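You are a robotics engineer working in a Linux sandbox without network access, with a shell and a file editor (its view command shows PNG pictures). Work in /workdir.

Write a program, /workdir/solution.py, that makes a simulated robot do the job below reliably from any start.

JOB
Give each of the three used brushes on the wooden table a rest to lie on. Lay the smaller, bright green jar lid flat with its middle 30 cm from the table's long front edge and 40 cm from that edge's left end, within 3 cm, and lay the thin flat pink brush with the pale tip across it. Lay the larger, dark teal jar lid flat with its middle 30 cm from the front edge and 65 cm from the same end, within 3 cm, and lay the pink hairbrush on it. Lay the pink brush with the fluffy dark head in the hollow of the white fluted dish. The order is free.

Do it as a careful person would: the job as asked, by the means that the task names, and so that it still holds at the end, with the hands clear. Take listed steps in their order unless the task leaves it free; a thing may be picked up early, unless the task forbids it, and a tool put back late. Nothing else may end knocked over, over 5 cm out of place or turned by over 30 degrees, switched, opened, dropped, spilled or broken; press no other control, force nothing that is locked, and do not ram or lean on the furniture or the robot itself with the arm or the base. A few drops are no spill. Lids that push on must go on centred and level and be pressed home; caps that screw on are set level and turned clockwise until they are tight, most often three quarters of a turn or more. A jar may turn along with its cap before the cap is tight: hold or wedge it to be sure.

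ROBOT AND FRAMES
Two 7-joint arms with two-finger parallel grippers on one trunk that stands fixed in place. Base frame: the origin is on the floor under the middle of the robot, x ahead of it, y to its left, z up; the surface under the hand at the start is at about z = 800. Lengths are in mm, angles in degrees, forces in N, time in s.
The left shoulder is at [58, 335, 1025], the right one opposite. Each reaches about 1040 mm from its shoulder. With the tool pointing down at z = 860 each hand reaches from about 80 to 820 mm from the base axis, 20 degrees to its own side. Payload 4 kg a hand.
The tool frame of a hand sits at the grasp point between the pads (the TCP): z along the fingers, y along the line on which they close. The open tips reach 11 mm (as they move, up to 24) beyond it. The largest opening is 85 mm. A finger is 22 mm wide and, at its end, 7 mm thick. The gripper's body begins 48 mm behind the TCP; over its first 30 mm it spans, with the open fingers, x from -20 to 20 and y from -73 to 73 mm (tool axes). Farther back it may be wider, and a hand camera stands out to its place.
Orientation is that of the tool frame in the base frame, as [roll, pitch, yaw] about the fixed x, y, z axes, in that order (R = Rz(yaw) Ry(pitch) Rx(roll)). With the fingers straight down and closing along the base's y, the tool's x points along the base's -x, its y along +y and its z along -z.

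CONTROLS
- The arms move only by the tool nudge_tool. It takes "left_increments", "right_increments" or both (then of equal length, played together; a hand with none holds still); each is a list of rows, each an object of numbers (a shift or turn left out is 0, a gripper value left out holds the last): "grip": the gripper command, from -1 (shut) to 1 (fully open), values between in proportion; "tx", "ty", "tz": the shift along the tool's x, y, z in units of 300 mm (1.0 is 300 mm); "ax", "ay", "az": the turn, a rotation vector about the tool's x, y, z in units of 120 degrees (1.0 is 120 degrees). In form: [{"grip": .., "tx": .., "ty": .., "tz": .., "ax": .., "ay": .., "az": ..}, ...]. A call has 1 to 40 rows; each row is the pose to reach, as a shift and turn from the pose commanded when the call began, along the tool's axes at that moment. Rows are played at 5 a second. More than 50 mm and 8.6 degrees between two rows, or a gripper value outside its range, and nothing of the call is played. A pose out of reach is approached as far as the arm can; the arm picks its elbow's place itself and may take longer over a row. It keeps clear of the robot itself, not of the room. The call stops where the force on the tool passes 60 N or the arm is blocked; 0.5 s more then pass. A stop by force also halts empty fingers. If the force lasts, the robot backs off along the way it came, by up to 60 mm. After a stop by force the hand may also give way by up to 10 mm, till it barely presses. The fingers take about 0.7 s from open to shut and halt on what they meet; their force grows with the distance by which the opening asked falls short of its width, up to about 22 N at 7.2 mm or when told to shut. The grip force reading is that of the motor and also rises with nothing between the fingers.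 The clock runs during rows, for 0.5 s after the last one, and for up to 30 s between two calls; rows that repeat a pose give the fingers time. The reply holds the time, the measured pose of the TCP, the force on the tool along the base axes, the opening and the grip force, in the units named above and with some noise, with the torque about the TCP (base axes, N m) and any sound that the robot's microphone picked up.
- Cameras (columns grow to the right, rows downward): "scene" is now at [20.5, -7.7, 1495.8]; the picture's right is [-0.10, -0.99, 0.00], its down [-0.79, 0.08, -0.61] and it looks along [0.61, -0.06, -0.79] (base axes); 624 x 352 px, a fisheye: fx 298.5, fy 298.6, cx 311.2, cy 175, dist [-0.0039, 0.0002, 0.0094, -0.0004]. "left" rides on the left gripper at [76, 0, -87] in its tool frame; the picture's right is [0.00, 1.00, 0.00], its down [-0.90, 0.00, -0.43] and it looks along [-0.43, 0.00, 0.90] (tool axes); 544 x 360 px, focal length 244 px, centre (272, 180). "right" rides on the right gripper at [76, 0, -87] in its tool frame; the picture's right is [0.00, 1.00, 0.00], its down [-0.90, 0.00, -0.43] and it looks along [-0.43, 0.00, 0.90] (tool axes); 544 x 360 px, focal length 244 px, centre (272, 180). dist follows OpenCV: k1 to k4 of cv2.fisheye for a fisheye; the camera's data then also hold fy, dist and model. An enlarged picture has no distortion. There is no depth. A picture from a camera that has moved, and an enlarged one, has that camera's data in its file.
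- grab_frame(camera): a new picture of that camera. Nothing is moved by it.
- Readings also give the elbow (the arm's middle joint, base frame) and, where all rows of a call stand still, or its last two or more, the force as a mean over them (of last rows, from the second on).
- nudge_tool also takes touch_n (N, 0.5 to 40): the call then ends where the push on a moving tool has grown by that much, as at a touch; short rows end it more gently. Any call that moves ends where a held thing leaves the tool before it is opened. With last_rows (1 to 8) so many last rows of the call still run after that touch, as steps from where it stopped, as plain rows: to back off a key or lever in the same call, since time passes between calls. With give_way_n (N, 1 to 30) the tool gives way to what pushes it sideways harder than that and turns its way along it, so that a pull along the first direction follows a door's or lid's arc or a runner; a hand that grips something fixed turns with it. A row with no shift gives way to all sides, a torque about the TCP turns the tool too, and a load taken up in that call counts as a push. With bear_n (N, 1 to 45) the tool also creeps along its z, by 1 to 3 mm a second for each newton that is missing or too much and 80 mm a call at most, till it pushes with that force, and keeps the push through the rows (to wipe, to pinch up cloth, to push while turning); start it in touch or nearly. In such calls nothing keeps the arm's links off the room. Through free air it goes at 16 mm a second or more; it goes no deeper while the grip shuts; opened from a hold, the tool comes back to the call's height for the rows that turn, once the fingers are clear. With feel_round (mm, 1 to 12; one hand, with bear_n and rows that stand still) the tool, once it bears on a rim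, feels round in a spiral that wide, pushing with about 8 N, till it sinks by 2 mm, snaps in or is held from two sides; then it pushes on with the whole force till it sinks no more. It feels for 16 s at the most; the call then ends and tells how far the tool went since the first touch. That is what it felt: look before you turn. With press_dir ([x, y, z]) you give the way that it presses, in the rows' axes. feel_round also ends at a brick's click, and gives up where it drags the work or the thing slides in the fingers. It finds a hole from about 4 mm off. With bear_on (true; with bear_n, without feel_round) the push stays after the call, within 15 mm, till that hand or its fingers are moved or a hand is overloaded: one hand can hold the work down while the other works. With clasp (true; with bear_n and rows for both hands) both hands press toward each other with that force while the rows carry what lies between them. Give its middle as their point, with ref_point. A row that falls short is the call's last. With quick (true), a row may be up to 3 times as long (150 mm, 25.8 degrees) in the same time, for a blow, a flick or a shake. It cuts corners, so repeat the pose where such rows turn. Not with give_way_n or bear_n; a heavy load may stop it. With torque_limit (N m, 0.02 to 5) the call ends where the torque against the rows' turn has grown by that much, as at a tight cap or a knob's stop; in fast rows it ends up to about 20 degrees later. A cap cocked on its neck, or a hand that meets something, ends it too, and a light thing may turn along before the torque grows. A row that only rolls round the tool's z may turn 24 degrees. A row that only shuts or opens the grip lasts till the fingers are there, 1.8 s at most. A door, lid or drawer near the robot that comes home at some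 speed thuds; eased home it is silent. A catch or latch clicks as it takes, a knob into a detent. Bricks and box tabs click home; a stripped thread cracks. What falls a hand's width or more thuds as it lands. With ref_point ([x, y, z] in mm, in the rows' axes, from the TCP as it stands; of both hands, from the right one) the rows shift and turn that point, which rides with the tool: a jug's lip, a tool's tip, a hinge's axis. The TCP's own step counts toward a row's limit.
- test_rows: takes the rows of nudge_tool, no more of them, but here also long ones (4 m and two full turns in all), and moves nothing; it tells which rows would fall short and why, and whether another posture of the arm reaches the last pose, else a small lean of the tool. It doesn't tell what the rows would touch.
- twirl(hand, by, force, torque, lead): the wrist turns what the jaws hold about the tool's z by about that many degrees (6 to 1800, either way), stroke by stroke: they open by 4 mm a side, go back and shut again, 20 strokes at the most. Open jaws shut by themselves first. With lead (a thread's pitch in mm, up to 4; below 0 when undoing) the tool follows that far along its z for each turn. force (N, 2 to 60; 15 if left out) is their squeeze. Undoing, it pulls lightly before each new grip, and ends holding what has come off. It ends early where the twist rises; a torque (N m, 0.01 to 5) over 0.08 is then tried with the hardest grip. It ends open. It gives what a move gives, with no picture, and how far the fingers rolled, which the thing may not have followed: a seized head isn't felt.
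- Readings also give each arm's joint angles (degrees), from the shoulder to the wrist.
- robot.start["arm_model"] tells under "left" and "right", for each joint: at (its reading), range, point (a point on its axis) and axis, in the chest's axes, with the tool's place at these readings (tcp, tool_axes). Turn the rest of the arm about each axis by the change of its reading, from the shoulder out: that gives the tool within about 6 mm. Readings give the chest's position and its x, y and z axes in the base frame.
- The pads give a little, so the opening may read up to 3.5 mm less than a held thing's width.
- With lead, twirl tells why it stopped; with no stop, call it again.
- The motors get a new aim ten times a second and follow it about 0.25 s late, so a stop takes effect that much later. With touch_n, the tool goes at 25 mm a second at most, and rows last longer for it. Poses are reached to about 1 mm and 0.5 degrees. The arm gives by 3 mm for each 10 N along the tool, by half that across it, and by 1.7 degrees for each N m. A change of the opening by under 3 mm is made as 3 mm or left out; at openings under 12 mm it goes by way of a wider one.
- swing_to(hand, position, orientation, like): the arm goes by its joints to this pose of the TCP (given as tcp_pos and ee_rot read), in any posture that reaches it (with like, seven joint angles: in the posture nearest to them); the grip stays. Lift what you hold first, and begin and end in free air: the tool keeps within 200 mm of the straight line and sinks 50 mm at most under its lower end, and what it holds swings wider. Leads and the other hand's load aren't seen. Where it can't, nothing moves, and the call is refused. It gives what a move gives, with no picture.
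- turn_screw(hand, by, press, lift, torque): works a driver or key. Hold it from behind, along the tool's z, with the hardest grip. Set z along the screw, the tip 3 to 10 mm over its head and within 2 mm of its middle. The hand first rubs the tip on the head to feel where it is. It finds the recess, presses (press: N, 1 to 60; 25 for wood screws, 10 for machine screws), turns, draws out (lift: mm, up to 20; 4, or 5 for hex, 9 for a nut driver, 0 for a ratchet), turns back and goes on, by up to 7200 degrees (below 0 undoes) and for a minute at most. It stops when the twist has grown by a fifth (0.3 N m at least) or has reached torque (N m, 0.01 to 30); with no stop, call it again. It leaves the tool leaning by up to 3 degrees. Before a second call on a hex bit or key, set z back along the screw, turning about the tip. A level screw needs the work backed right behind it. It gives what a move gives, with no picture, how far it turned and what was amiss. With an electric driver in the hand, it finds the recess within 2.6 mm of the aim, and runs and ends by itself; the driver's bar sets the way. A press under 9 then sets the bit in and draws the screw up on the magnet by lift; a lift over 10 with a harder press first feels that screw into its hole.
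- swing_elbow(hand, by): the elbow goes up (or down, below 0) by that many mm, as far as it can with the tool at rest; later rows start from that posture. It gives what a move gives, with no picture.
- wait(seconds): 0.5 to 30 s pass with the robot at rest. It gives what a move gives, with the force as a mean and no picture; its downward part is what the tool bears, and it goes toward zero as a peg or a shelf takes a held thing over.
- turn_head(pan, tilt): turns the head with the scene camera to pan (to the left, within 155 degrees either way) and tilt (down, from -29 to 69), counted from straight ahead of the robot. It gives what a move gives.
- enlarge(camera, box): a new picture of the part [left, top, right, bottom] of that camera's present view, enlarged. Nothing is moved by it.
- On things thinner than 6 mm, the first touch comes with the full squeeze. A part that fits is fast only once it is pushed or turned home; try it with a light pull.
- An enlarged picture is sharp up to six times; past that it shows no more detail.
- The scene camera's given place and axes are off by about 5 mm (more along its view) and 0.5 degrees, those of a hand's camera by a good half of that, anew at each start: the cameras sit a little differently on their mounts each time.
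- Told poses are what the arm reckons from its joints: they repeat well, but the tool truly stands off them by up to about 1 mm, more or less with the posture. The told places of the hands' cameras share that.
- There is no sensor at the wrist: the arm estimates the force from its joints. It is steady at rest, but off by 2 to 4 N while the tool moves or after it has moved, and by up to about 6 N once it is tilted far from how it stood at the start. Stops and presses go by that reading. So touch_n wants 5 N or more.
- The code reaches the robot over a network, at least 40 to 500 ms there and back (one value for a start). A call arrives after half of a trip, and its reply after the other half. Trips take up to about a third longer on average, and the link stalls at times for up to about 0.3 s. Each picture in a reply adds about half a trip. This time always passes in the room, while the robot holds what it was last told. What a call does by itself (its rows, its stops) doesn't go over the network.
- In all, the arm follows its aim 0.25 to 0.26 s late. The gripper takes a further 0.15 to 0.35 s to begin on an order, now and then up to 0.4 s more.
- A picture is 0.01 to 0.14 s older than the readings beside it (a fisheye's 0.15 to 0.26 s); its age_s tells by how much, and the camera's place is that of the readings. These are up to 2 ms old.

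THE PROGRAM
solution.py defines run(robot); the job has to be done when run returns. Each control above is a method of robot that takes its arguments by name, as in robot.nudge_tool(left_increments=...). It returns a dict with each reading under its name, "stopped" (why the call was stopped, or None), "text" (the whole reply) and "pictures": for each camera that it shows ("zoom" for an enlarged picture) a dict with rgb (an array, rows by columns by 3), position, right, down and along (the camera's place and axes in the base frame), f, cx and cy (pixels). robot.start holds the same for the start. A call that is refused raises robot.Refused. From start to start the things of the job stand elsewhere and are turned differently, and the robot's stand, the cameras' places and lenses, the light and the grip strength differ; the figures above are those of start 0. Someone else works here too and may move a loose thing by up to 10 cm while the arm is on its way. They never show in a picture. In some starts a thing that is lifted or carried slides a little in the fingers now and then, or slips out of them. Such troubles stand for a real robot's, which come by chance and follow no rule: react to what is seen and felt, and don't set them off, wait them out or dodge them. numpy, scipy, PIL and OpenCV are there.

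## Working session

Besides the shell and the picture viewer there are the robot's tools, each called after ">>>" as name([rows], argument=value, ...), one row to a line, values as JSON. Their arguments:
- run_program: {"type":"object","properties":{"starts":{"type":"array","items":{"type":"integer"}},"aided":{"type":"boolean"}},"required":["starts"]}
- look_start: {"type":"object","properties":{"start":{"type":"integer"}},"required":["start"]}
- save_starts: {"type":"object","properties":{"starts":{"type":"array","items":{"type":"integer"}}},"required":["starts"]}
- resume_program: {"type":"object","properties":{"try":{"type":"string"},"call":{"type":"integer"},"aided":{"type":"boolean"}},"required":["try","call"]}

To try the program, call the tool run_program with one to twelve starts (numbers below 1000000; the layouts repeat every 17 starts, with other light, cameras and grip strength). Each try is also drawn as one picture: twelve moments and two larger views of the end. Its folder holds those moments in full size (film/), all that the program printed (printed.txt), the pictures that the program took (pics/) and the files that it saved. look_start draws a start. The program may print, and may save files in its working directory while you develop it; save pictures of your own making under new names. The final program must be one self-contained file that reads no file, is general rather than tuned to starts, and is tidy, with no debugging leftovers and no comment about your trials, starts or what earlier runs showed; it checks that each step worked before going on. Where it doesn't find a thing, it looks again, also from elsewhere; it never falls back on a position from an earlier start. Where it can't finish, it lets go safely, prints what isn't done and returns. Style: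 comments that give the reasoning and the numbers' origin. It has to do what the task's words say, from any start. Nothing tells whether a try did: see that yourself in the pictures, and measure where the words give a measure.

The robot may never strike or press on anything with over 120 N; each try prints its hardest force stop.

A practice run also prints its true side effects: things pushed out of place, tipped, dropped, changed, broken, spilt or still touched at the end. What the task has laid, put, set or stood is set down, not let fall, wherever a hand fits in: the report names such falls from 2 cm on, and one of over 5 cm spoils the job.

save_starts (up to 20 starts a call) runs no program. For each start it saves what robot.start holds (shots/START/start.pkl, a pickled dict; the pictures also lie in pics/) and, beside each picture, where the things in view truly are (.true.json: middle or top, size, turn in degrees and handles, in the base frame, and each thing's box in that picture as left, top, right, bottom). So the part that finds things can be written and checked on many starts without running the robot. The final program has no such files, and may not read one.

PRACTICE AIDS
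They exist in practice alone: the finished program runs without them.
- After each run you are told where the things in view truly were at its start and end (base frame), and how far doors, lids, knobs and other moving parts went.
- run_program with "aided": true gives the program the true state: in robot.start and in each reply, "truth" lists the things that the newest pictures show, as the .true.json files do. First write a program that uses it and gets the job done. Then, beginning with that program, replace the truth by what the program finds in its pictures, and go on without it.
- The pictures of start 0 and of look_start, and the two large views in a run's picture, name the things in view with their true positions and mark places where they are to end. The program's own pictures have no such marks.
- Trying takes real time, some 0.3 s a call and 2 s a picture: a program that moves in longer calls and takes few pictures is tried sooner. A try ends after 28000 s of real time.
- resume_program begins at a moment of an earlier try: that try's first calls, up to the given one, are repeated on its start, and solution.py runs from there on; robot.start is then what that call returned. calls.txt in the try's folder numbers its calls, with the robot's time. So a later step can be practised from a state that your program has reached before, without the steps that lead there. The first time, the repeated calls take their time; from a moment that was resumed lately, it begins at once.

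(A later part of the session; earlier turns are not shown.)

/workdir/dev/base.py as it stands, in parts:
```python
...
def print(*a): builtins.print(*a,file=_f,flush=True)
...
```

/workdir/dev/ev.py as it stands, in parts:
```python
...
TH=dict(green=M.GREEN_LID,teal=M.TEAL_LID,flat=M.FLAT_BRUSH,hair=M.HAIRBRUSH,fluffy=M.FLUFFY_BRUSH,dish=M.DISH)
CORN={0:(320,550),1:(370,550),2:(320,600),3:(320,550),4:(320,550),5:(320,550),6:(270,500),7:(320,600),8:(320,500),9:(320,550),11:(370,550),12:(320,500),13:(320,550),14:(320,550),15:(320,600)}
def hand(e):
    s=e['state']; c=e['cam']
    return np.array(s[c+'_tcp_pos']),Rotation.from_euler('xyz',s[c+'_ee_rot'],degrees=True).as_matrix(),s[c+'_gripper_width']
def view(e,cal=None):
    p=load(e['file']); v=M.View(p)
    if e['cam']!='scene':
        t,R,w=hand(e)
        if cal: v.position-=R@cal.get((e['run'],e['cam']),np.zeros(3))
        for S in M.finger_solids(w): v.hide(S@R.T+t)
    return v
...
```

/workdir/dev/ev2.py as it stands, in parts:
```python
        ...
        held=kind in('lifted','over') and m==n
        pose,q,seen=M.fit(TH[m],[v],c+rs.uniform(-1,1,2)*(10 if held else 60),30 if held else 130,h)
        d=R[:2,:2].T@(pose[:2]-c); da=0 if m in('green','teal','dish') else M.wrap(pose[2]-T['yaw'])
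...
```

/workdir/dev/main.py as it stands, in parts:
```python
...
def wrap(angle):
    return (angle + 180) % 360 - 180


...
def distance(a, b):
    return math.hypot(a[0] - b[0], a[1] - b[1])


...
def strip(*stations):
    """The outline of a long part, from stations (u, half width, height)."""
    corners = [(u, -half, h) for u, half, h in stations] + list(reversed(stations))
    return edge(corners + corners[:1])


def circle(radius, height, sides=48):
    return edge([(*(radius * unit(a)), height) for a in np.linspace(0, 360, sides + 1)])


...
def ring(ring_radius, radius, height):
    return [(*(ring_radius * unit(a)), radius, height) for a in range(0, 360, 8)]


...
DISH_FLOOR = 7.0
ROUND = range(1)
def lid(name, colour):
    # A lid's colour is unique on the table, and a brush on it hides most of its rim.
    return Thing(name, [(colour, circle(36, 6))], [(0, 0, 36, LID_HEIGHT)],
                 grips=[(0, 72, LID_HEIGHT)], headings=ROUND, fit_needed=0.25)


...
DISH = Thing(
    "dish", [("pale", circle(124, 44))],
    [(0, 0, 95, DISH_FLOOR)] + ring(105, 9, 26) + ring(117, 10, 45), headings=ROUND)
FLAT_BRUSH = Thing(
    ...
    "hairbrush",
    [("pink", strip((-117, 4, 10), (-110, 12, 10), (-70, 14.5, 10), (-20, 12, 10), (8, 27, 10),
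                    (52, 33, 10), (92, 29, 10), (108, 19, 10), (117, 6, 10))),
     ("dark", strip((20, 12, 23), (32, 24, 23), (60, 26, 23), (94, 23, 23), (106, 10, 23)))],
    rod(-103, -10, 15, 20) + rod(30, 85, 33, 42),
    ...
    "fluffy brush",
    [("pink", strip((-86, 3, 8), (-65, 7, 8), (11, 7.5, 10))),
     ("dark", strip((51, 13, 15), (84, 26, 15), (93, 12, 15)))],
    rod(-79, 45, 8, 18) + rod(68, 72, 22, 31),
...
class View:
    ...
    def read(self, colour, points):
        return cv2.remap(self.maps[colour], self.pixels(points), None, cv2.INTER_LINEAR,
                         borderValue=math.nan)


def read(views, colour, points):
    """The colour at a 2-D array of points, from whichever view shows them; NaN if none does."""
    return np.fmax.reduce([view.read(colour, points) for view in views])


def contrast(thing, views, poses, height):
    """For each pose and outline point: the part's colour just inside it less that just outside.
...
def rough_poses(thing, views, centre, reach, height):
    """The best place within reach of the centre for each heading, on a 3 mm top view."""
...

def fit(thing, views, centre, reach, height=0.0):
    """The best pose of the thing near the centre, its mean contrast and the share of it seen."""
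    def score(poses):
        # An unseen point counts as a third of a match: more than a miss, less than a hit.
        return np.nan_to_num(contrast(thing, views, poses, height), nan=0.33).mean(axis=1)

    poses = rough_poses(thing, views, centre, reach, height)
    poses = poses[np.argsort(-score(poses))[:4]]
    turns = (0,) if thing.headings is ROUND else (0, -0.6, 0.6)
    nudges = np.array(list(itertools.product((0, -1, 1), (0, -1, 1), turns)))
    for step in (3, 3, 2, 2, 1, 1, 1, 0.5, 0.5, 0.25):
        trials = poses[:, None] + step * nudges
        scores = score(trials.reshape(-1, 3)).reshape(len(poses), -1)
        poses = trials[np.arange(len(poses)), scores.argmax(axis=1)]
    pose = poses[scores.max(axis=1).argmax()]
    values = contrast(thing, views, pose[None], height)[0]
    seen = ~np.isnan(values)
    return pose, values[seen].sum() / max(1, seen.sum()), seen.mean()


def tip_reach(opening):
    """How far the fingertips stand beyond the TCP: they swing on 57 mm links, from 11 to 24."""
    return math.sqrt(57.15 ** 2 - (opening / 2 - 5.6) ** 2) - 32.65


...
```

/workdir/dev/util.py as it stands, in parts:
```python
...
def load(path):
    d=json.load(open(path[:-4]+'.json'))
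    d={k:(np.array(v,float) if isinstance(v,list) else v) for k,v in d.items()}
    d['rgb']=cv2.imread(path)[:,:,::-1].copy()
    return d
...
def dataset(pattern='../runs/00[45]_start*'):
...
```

View /workdir/pics/m1.png

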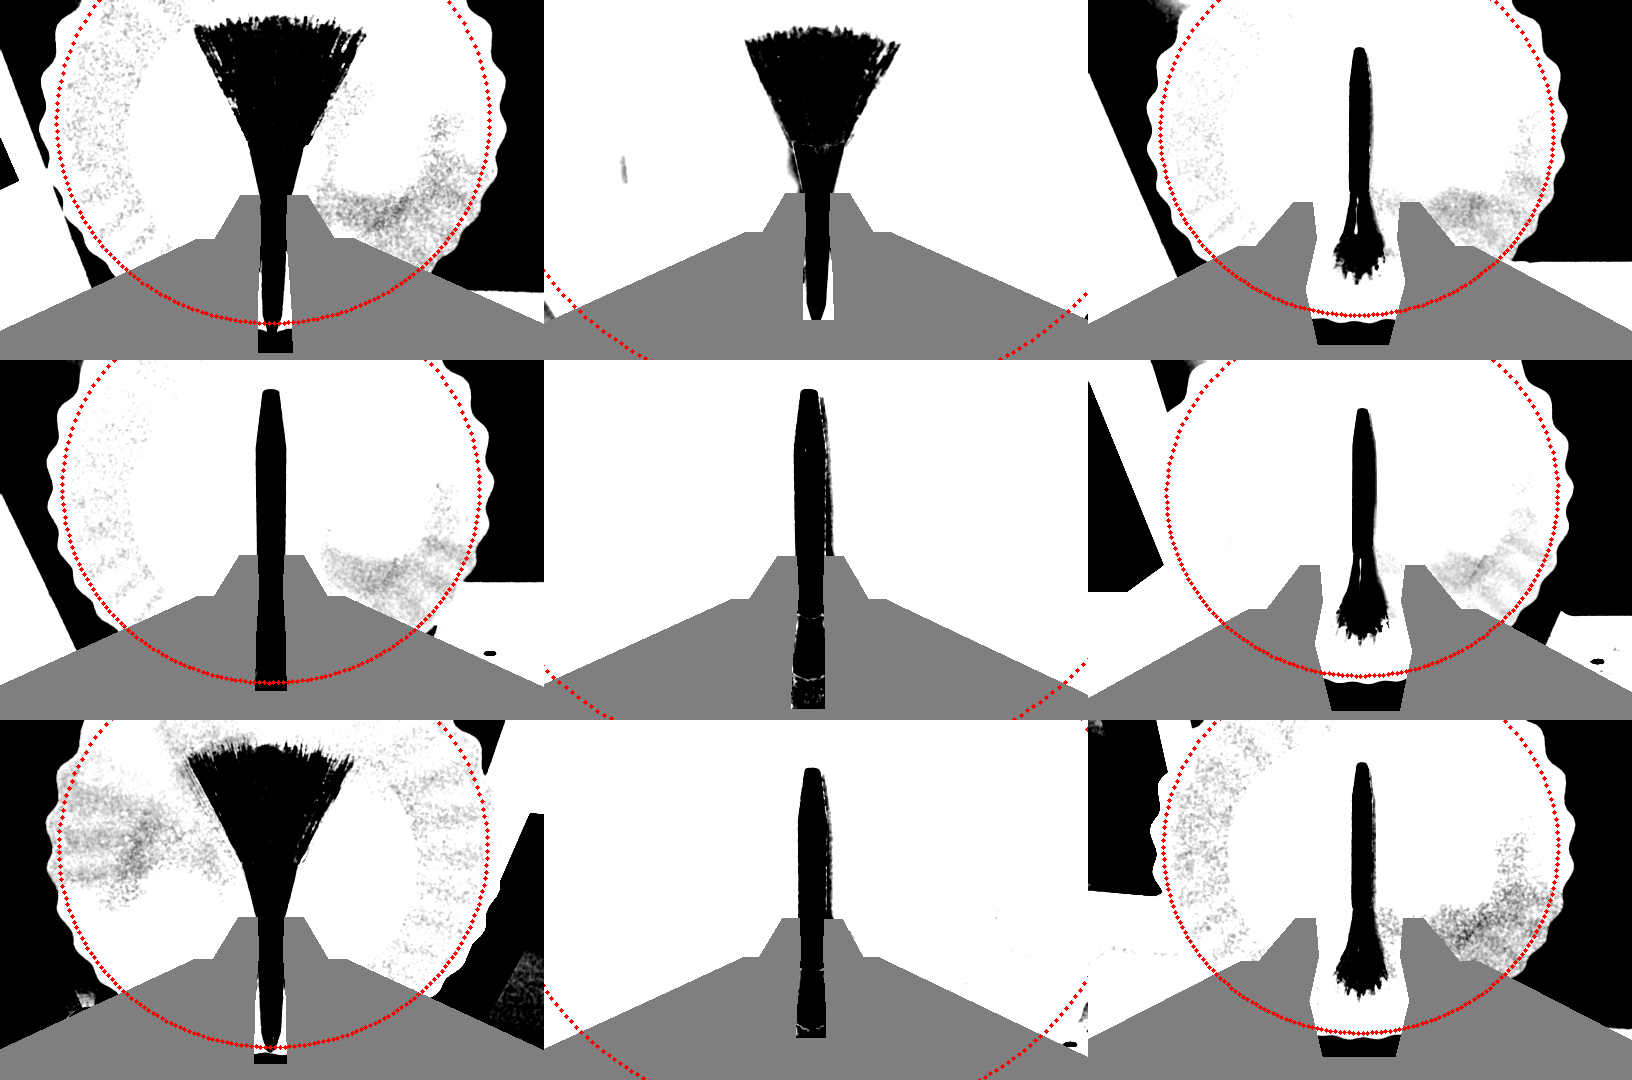

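```bash
cd /workdir/dev && python3 - <<'EOF'
s=open('main.py').read()
s=s.replace('''"dish", [("pale", circle(124, 44))],
    [(0, 0, 95, DISH_FLOOR)] + ring(105, 9, 26) + ring(117, 10, 45), headings=ROUND)''','''"dish", [("pale", circle(130, 45))],
    [(0, 0, 95, DISH_FLOOR)] + ring(106, 9, 26) + ring(122, 11, 45),
    headings=ROUND, fit_needed=0.3)     # the rim shows against wood, not against the grey floor''')
s=s.replace("circle(36, 6)","circle(36, 7.5)")
s=s.replace('''[("pink", strip((-117, 4, 10), (-110, 12, 10), (-70, 14.5, 10), (-20, 12, 10), (8, 27, 10),
                    (52, 33, 10), (92, 29, 10), (108, 19, 10), (117, 6, 10))),
     ("dark", strip((20, 12, 23), (32, 24, 23), (60, 26, 23), (94, 23, 23), (106, 10, 23)))],''','''[("pink", strip((-119, 4, 12), (-108, 14, 11), (-70, 14.5, 12), (-20, 11, 12), (7, 29, 9),
                    (55, 35, 10), (96, 31, 12), (110, 20, 14), (119, 5, 12))),
     ("dark", strip((16, 13, 18), (30, 24, 22), (59, 26, 24), (92, 24, 22), (107, 11, 19)))],''')
s=s.replace('''[("pink", strip((-86, 3, 8), (-65, 7, 8), (11, 7.5, 10))),
     ("dark", strip((51, 13, 15), (84, 26, 15), (93, 12, 15)))],''','''[("pink", strip((-86, 3, 6), (-65, 6, 8), (10, 6.5, 15))),
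     ("dark", strip((48, 15, 19), (79, 25, 13), (91, 9, 16)))],''')
old=s[s.index('def fit('):s.index('def tip_reach')]
new='''def fit(thing, views, expected, reach, height=0.0):
    """The thing's best pose within reach of the expected one: (pose, contrast, share seen)."""
    def score(poses):
        # An unseen point counts as a quarter of a match: more than a miss, less than a hit.
        return np.nan_to_num(contrast(thing, views, poses, height), nan=0.25).mean(axis=1)

    poses = rough_poses(thing, views, expected, reach, height)
    poses = np.vstack([expected, poses[np.argsort(-score(poses))[:4]]])
    turns = (0,) if thing.headings is ROUND else (0, -0.6, 0.6)
    nudges = np.array(list(itertools.product((0, -1, 1), (0, -1, 1), turns)))
    for step in (3, 3, 2, 2, 1, 1, 1, 0.5, 0.5, 0.25):
        trials = poses[:, None] + step * nudges
        scores = score(trials.reshape(-1, 3)).reshape(len(poses), -1)
        poses = trials[np.arange(len(poses)), scores.argmax(axis=1)]
    # Close up, a handle fits as well with its head turned out of the picture: so the expected
    # pose stands unless another is clearly better.
    scores = scores.max(axis=1)
    pose = poses[scores.argmax() if scores.max() > scores[0] + 0.08 else 0]
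    values = contrast(thing, views, pose[None], height)[0]
    seen = ~np.isnan(values)
    return pose, values[seen].sum() / max(1, seen.sum()), seen.mean()


'''
s=s.replace(old,new)
open('main.py','w').write(s)
s=open('ev2.py').read()
s=s.replace("c+rs.uniform(-1,1,2)*(10 if held else 60)","np.r_[c,T['yaw']]+rs.uniform(-1,1,3)*((6,6,3) if held or kind=='around' else (60,60,20))")
open('ev2.py','w').write(s)
EOF
python3 ev2.py | cut -c1-150
cat > ev3.py <<'EOF'
from ev import *
import collections
D=dataset(); cal=pickle.load(open('cal.pkl','rb'))
np.set_printoptions(precision=1,suppress=True,linewidth=200)
for r in sorted(set(e['run'] for e in D)):
    es=[e for e in D if e['run']==r]; s=int(r.split('start')[1]); C=np.array(CORN.get(s,(370,550)))
    for tag in ('survey','end'):
        E=[e for e in es if e['tag']==tag]; V=[view(e) for e in E]; T={**E[0]['truth'],**E[1]['truth']}; t0=time.time(); out=[]
        for n,th in TH.items():
            h=max(0,T[n]['foot_top_z'][0]-800) if n in T else 0
            p,q,seen=M.fit(th,V,(550,0,0),750,0)
            out.append('%s %s %.2f'%(n,(p-[*T[n]['centre'][:2],T[n]['yaw'] if n in('flat','hair','fluffy') else 0]+[0,0,180]) %[1e9,1e9,360]-[0,0,180] if 0 else np.r_[p[:2]-T[n]['centre'][:2],M.wrap(p[2]-T[n]['yaw']) if n in('flat','hair','fluffy') else 0].round().astype(int),q))
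        print(s,tag,*out,'%.1fs'%(time.time()-t0))
        if tag=='survey':
            p,q,seen=M.fit(M.CORNER,V,(400,500,0),400); e=[e for e in es if e['tag']=='corner'][0]
            p2,q2,s2=M.fit(M.CORNER,[view(e,cal)],p,50)
            print('     corner head',p-[*C,0],round(q,2),'hand',p2-[*C,0],round(q2,2),round(s2,2))
EOF
python3 ev3.py
```

```text
time 25.889901638031006 437
around flat flat     14 du [-1.7 -0.3  3.4] dy [-1.6  0.2  2.2] da [-0.8  0.   0.9] q [0.85 0.96 0.98] seen [1. 1. 1.]
around fluffy fluffy 14 du [-2.6  0.1  2.3] dy [-1.1 -0.1  0.4] da [-1.1  0.1  0.5] q [0.72 0.81 0.88] seen [0.71 0.81 1.  ]
around green green   14 du [-1.3 -0.3  0.7] dy [-0.6  0.2  0.6] da [0. 0. 0.] q [0.78 0.82 0.86] seen [0.96 1.   1.  ]
around hair hair     14 du [-1.5 -0.6  0.2] dy [-1.2 -0.7  1.4] da [-0.3  0.1  0.4] q [0.65 0.79 0.86] seen [0.62 0.7  0.82]
around teal teal     14 du [-1.1 -0.4  1.3] dy [-0.9 -0.1  1.2] da [0. 0. 0.] q [0.81 0.84 0.99] seen [0.96 1.   1.  ]
hover flat flat      16 du [-1.4  0.2  2.2] dy [-1.  -0.   2.1] da [-0.9  0.1  0.4] q [0.86 0.98 0.99] seen [1. 1. 1.]
hover fluffy fluffy  14 du [-2.2  0.5  3.1] dy [-1.6 -0.3  0.9] da [-1.2  0.1  0.8] q [0.76 0.81 0.86] seen [1. 1. 1.]
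hover green green    14 du [-0.4  1.   1.9] dy [-1.  -0.3  0.5] da [0. 0. 0.] q [0.75 0.81 0.85] seen [1. 1. 1.]
hover hair hair      15 du [-1.1  0.2  0.9] dy [-1.6 -1.   1.3] da [-0.1  0.2  0.6] q [0.82 0.83 0.93] seen [0.89 0.91 1.  ]
hover teal teal      14 du [-0.5  0.9  1.7] dy [-1.4  0.   1.5] da [0. 0. 0.] q [0.79 0.85 0.94] seen [1. 1. 1.]
left flat flat       14 du [-1.7  0.1  3.6] dy [-1.6  0.2  1.8] da [-0.8  0.1  0.5] q [0.97 0.98 0.98] seen [1. 1. 1.]
left flat green      14 du [-2.7  0.   2.2] dy [-1.5  0.4  2.4] da [0. 0. 0.] q [0.83 0.84 0.86] seen [0.98 1.   1.  ]
left fluffy dish     14 du [-2.  -1.1  1.1] dy [-2.6 -0.8  1.5] da [0. 0. 0.] q [0.44 0.61 0.85] seen [0.43 0.52 0.55]
left fluffy fluffy   14 du [-2.4  0.4  3. ] dy [-1.  -0.1  1.1] da [-1.3  0.3  1.1] q [0.72 0.81 0.89] seen [1. 1. 1.]
left green green     14 du [-0.2  1.3  2.5] dy [-1.  -0.4  0.5] da [0. 0. 0.] q [0.77 0.81 0.83] seen [1. 1. 1.]
left hair hair       14 du [-1.9  0.1  1.3] dy [-2.4 -1.1  1.6] da [-0.4  0.5  0.8] q [0.82 0.83 0.95] seen [0.35 0.9  1.  ]
left hair teal       14 du [-17.8   0.1  56.7] dy [-43.8  -0.4  63.8] da [0. 0. 0.] q [0.   0.34 1.  ] seen [0.75 1.   1.  ]
left teal teal       14 du [-0.7  0.9  1.9] dy [-1.   0.3  1.8] da [0. 0. 0.] q [0.78 0.83 0.85] seen [1. 1. 1.]
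lifted flat flat     14 du [-2.5 -0.1  3.2] dy [-1.5 -0.5  1.6] da [-2.  -0.3  0.6] q [0.67 0.94 0.97] seen [0.48 0.53 0.61]
lifted fluffy fluffy 14 du [-4.4 -2.2  4.4] dy [-2.2 -0.7  1.8] da [-2.  -0.4  1.1] q [0.54 0.82 0.85] seen [0.46 0.48 0.64]
lifted green green   14 du [-2.3 -0.4  0.8] dy [-1.1  0.5  1.2] da [0. 0. 0.] q [0.77 0.86 0.88] seen [0.71 0.73 0.75]
lifted hair hair     14 du [-2.  -0.4  1.6] dy [-1.1 -0.   1.4] da [-0.4  0.5  0.9] q [0.52 0.84 0.88] seen [0.36 0.42 0.7 ]
lifted teal teal     14 du [-1.2  0.   0.9] dy [-1.3  0.5  2.4] da [0. 0. 0.] q [0.83 0.88 0.97] seen [0.71 0.73 0.75]
over flat flat       14 du [-1.7  0.   4.3] dy [-2.7  0.1  2. ] da [-2.  -0.4  1.1] q [0.87 0.92 0.97] seen [0.48 0.55 0.61]
over flat green      14 du [-1.7  0.4  3.4] dy [-1.7  0.4  1.4] da [0. 0. 0.] q [0.77 0.8  0.82] seen [0.71 0.71 0.75]
over fluffy dish     14 du [-3.  -1.2  0.2] dy [-2.4 -0.7  1.4] da [0. 0. 0.] q [0.4  0.57 0.77] seen [0.43 0.46 0.5 ]
over fluffy fluffy   14 du [-4.2 -1.8  7.8] dy [-1.8 -0.1  1.8] da [-1.9 -0.3  0.2] q [0.59 0.82 0.86] seen [0.44 0.47 0.63]
over green green     14 du [-1.3 -0.4  1.6] dy [-1.5  0.   1.3] da [0. 0. 0.] q [0.78 0.86 0.9 ] seen [0.71 0.73 0.75]
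over hair hair       14 du [-2.1 -0.3  1. ] dy [-2.5 -0.4  2. ] da [-0.3  0.4  1. ] q [0.68 0.84 0.88] seen [0.29 0.44 0.7 ]
over hair teal       14 du [-29.6  -0.4  53.9] dy [-24.   -0.4  46.9] da [0. 0. 0.] q [0.   0.37 1.  ] seen [0.27 0.92 1.  ]
over teal teal       14 du [-1.2 -0.1  0.6] dy [-1.5  0.3  1.5] da [0. 0. 0.] q [0.88 0.94 0.99] seen [0.71 0.73 0.75]
../runs/004_start1/pics/050_right.png over teal [ -8.1 -24. ] 0 0.0 0.77 0
../runs/004_start1/pics/058_right.png left teal [21.4 52.8] 0 0.01 1.0 0
../runs/005_start12/pics/053_right.png over teal [53.9 43.7] 0 0.0 1.0 0
../runs/005_start12/pics/061_right.png left teal [49.  50.7] 0 0.0 1.0 0
../runs/005_start3/pics/050_right.png over teal [-12.6  46.9] 0 0.0 0.77 0
../runs/005_start3/pics/058_right.png left teal [ 56.7 -43.8] 0 0.0 1.0 0
../runs/005_start4/pics/050_right.png over teal [-29.6  12.8] 0 0.02 0.77 0
../runs/005_start4/pics/058_right.png left teal [-17.8  63.8] 0 0.07 0.85 0
0 survey green [-6  2  0] 0.81 teal [-8  2  0] 0.84 flat [-4  3  0] 0.90 hair [-6  2  0] 0.76 fluffy [-6  0 -1] 0.71 dish [-6  3  0] 0.83 2.8s
     corner head [-13.5   4.8   0.1] 0.97 hand [-0.5  2.2  0.2] 0.91 0.68
0 end green [-6  1  0] 0.61 teal [-8  2  0] 0.32 flat [4 4 0] 0.73 hair [ 0  1 -1] 0.65 fluffy [-2 -2  0] 0.78 dish [-6  3  0] 0.83 2.6s
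1 survey green [ 5 -1  0] 0.80 teal [-2  4  0] 0.82 flat [6 0 0] 0.89 hair [ 1  2 -1] 0.71 fluffy [ 2  2 -2] 0.73 dish [-2 13  0] 0.54 2.5s
     corner head [-2.8  1.  -0.3] 0.95 hand [-2.5  3.2 -0.1] 0.93 0.79
1 end green [ 2 -1  0] 0.57 teal [0 2 0] 0.32 flat [13  0 -1] 0.70 hair [6 0 0] 0.65 fluffy [4 2 0] 0.72 dish [-1 13  0] 0.54 2.6s
11 survey green [-4 -2  0] 0.81 teal [-6  2  0] 0.83 flat [-1 -2  0] 0.91 hair [-5  0  0] 0.73 fluffy [-4  2 -1] 0.75 dish [-5  5  0] 0.64 2.7s
     corner head [-12.8  -2.    0. ] 0.97 hand [0.2 3.2 0.8] 0.88 0.68
11 end green [-6 -1  0] 0.60 teal [-7  1  0] 0.32 flat [ 5  1 -1] 0.75 hair [ 2  0 -1] 0.63 fluffy [ 2 -1  0] 0.70 dish [-5  5  0] 0.64 2.7s
12 survey green [-2  4  0] 0.78 teal [-2  0  0] 0.80 flat [-2  4  0] 0.89 hair [-4  3  0] 0.76 fluffy [-4  4 -1] 0.79 dish [-4  1  0] 0.61 2.8s
     corner head [-11.5   8.2   0. ] 0.99 hand [-0.2  3.5 -0. ] 0.9 0.75
12 end green [-3  3  0] 0.53 teal [-4  4  0] 0.32 flat [8 3 0] 0.71 hair [ 5 -2 -1] 0.63 fluffy [ 0 -8  0] 0.67 dish [-4  1  0] 0.61 2.6s
14 survey green [ 2 -7  0] 0.81 teal [ -5 -11   0] 0.82 flat [ 3 -5  0] 0.95 hair [-2 -7 -1] 0.76 fluffy [-2 -5 -2] 0.76 dish [-7 -8  0] 0.68 2.7s
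     corner head [-3.8 -0.5 -0.6] 0.96 hand [-5.   2.8  0.6] 0.9 0.78
14 end green [ 0 -9  0] 0.59 teal [-5 -9  0] 0.32 flat [10 -7 -1] 0.72 hair [  3 -12  -1] 0.66 fluffy [ -1 -16   0] 0.71 dish [-7 -8  0] 0.68 2.6s
16 survey green [8 6 0] 0.77 teal [12  4  0] 0.79 flat [9 6 0] 0.91 hair [9 6 1] 0.70 fluffy [ 8  6 -1] 0.74 dish [9 4 0] 0.73 2.7s
     corner head [ -3.5 -42.8   0. ] 0.97 hand [ -2.5 -45.2   0. ] 0.92 0.8
16 end green [6 5 0] 0.53 teal [10  5  0] 0.80 flat [20  6  0] 0.68 hair [8 5 0] 0.78 fluffy [15 -4  0] 0.70 dish [9 4 0] 0.72 2.7s
2 survey green [-7 -6  0] 0.88 teal [-8  0  0] 0.88 flat [-4 -4  0] 0.96 hair [-7 -2  0] 0.77 fluffy [-6 -1 -2] 0.72 dish [-5  0  0] 0.75 2.8s
     corner head [-13.2  -8.    0. ] 0.92 hand [ 0.2  2.5 -0. ] 0.8 0.78
2 end green [-9 -4  0] 0.69 teal [-8 -1  0] 0.32 flat [ 1 -1  0] 0.82 hair [-2 -3  0] 0.69 fluffy [-1 -3  0] 0.75 dish [-5  0  0] 0.76 2.7s
3 survey green [-12  -5   0] 0.88 teal [-11  -3   0] 0.82 flat [-10  -4   0] 0.89 hair [-12  -4   0] 0.76 fluffy [-10  -3  -1] 0.77 dish [-9 -4  0] 0.81 2.7s
     corner head [-19.   -5.8   0. ] 0.96 hand [ 1.8  2.  -0.1] 0.91 0.74
3 end green [-13  -4   0] 0.63 teal [-13  -4   0] 0.33 flat [-3 -4  0] 0.70 hair [-5 -6  1] 0.66 fluffy [ -4 -11   0] 0.77 dish [-9 -4  0] 0.80 2.6s
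4 survey green [-2 -9  0] 0.85 teal [-7 -8  0] 0.82 flat [ 0 -6 -1] 0.90 hair [-5 -6 -1] 0.74 fluffy [-4 -4 -2] 0.73 dish [-7 -4  0] 0.79 2.6s
     corner head [-5.  -7.8 -0.5] 0.97 hand [-0.8  0.5  0.2] 0.91 0.78
4 end green [-4 -8  0] 0.60 teal [-8 -8  0] 0.30 flat [ 6 -8  0] 0.71 hair [  1 -11   0] 0.64 fluffy [-3 -9 -2] 0.72 dish [-7 -4  0] 0.79 2.6s
5 survey green [ 6 10  0] 0.75 teal [8 8 0] 0.84 flat [ 6 10  0] 0.95 hair [4 9 0] 0.76 fluffy [ 3 10 -2] 0.75 dish [5 8 0] 0.80 2.6s
     corner head [-4.  14.5  0. ] 0.91 hand [0.  0.2 0.1] 0.83 0.77
5 end green [ 7 10  0] 0.57 teal [5 8 0] 0.32 flat [16 12  0] 0.80 hair [14  6 -1] 0.64 fluffy [10  4  0] 0.75 dish [5 8 0] 0.80 2.6s
6 survey green [ 0 -7  0] 0.87 teal [-1 -4  0] 0.89 flat [ 3 -6  0] 0.98 hair [ 0 -4  0] 0.77 fluffy [ 1 -3 -1] 0.82 dish [ 2 -3  0] 0.77 2.6s
     corner head [-4.8 -7.  -0.1] 0.98 hand [-4.5  0.8  0.4] 0.92 0.66
6 end green [-1 -6  0] 0.68 teal [ 0 -4  0] 0.88 flat [ 8 -4  0] 0.82 hair [-2 -4  0] 0.68 fluffy [ 4 -8  0] 0.80 dish [ 2 -3  0] 0.78 2.6s
7 survey green [-4 -5  0] 0.84 teal [-5 -5  0] 0.83 flat [-2 -4  0] 0.94 hair [-5 -4  0] 0.76 fluffy [-4 -3 -1] 0.73 dish [-4 -4  0] 0.65 2.7s
     corner head [-12.   -3.2   0. ] 0.97 hand [-0.2  3.  -0. ] 0.94 0.75
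7 end green [-5 -6  0] 0.60 teal [-6 -4  0] 0.32 flat [ 6 -4  0] 0.74 hair [ 2 -7  0] 0.64 fluffy [  1 -12   1] 0.73 dish [-4 -4  0] 0.65 2.7s
8 survey green [-7 -8  0] 0.86 teal [-9 -5  0] 0.82 flat [-5 -7 -1] 0.89 hair [-8 -6  0] 0.75 fluffy [-7 -4 -1] 0.77 dish [-8 -2  0] 0.60 2.6s
     corner head [-13.5  -6.8   0. ] 0.98 hand [-2.8  2.5 -0.5] 0.96 0.81
8 end green [-8 -7  0] 0.61 teal [-161  955    0] 0.21 flat [ 2 -7 -1] 0.70 hair [-2 -9  0] 0.65 fluffy [ -4 -13  -1] 0.69 dish [-9 -2  0] 0.62 2.9s
9 survey green [-4 -2  0] 0.87 teal [-10   4   0] 0.88 flat [-2  0  0] 0.93 hair [-6  2  0] 0.76 fluffy [-4  4 -1] 0.73 dish [-7  5  0] 0.56 2.7s
     corner head [-8.8 -1.2 -0.3] 0.93 hand [-1.   0.   0.3] 0.8 0.78
9 end green [-7 -2  0] 0.68 teal [-10   2   0] 0.32 flat [ 3  1 -1] 0.82 hair [-2  1 -1] 0.69 fluffy [-3  3 -1] 0.77 dish [-7  6  0] 0.58 2.7s
```

```bash
cd /workdir/dev && cat > ev4.py <<'EOF'
from ev import *
import collections
D=dataset(); cal=pickle.load(open('cal.pkl','rb')); rs=np.random.RandomState(0)
last={}; FP=collections.defaultdict(list); N=collections.Counter()
for e in D:
    for n,t in e['truth'].items(): last[e['run'],n]=t
    if e['cam']=='scene' or e['tag']=='corner': continue
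    kind,n0=e['tag'].split()
    if kind not in('hover','left','over'): continue
    v=view(e,cal); t,R,w=hand(e)
    for n,th in TH.items():
        T=last[e['run'],n]; c=np.r_[T['centre'][:2],T['yaw']]; h=max(0,T['foot_top_z'][0]-800)
        far=M.distance(c,t)
        exp=c+rs.uniform(-1,1,3)*(12,12,2) if far<300 else np.r_[t[:2],rs.uniform(0,360)]
        p,q,s=M.fit(th,[v],exp,130,h if far<300 else 0)
        err=M.distance(p,c); N[n]+=1
        if err>8 and s>.25 and q>.2: FP[n].append((round(q,2),round(s,2),round(err),round(M.distance(p,exp)),e['file'][8:],e['tag']))
for n,a in FP.items():
    print(n,len(a),N[n])
    for r in sorted(a,reverse=True)[:7]: print('   ',*r)
    b=[r for r in a if r[1]>.5]
    print('   seen>.5:',[r[:3] for r in sorted(b,reverse=True)[:5]])
EOF
python3 ev4.py | sed 's/np.float[0-9]*//g'
```

```text
flat 78 213
    0.62 0.26 164 168 005_start2/pics/061_right.png hover fluffy
    0.6 0.6 299 142 005_start12/pics/053_right.png over hair
    0.58 0.26 501 123 004_start0/pics/051_right.png over hair
    0.57 0.32 105 113 005_start2/pics/040_right.png hover hair
    0.57 0.26 125 136 005_start7/pics/061_right.png hover fluffy
    0.53 0.33 153 147 005_start14/pics/060_right.png hover fluffy
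    0.53 0.33 134 130 005_start16/pics/061_right.png hover fluffy
   seen>.5: [((0.6), (0.6), 299), ((0.45), (0.52), 574), ((0.37), (0.51), 444), ((0.35), (0.53), 449), ((0.32), (0.61), 499)]
fluffy 72 213
    0.9 0.45 407 150 005_start16/pics/128_left.png left flat
    0.88 0.43 8 4 005_start9/pics/071_right.png over fluffy
    0.86 0.44 8 2 005_start16/pics/074_right.png over fluffy
    0.76 0.58 10 7 005_start2/pics/040_right.png hover hair
    0.75 0.52 13 12 005_start7/pics/074_right.png over fluffy
    0.71 0.27 94 91 005_start12/pics/039_right.png left teal
    0.66 0.3 90 94 005_start3/pics/036_right.png left teal
   seen>.5: [((0.76), (0.58), 10), ((0.75), (0.52), 13), ((0.59), (0.7), 127), ((0.46), (0.8), 174), ((0.39), (0.8), 113)]
hair 27 213
    0.4 0.42 395 24 005_start16/pics/074_right.png over fluffy
    0.4 0.42 376 20 005_start6/pics/082_right.png over fluffy
    0.4 0.42 343 23 005_start2/pics/073_right.png over fluffy
    0.4 0.41 406 23 005_start7/pics/074_right.png over fluffy
    0.4 0.41 343 22 005_start14/pics/072_right.png over fluffy
    0.39 0.42 364 24 005_start11/pics/072_right.png over fluffy
    0.38 0.41 350 24 005_start5/pics/074_right.png over fluffy
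   seen>.5: [((0.27), (0.74), 288), ((0.26), (0.75), 390), ((0.24), (0.75), 405), ((0.21), (0.59), 315)]
teal 12 213
    0.49 0.65 9 8 005_start8/pics/061_right.png hover fluffy
    0.23 1.0 409 1 005_start5/pics/088_left.png hover green
    0.22 1.0 410 3 005_start11/pics/085_left.png hover green
    0.22 1.0 410 2 005_start2/pics/087_left.png hover green
    0.22 1.0 409 1 004_start1/pics/086_left.png hover green
    0.22 1.0 409 1 004_start0/pics/087_left.png hover green
    0.21 1.0 410 2 005_start9/pics/084_left.png hover green
   seen>.5: [((0.49), (0.65), 9), ((0.23), (1.0), 409), ((0.22), (1.0), 410), ((0.22), (1.0), 410), ((0.22), (1.0), 409)]
dish 17 213
    0.31 0.32 528 114 005_start6/pics/117_left.png hover flat
    0.3 0.32 501 147 004_start0/pics/127_left.png left flat
    0.26 0.53 536 116 005_start2/pics/109_left.png hover flat
    0.25 0.44 517 88 005_start14/pics/113_left.png hover flat
    0.25 0.33 623 124 005_start12/pics/089_left.png hover green
    0.24 0.4 597 130 004_start1/pics/126_left.png left flat
    0.23 0.41 617 129 005_start8/pics/127_left.png left flat
   seen>.5: [((0.26), (0.53), 536)]
```

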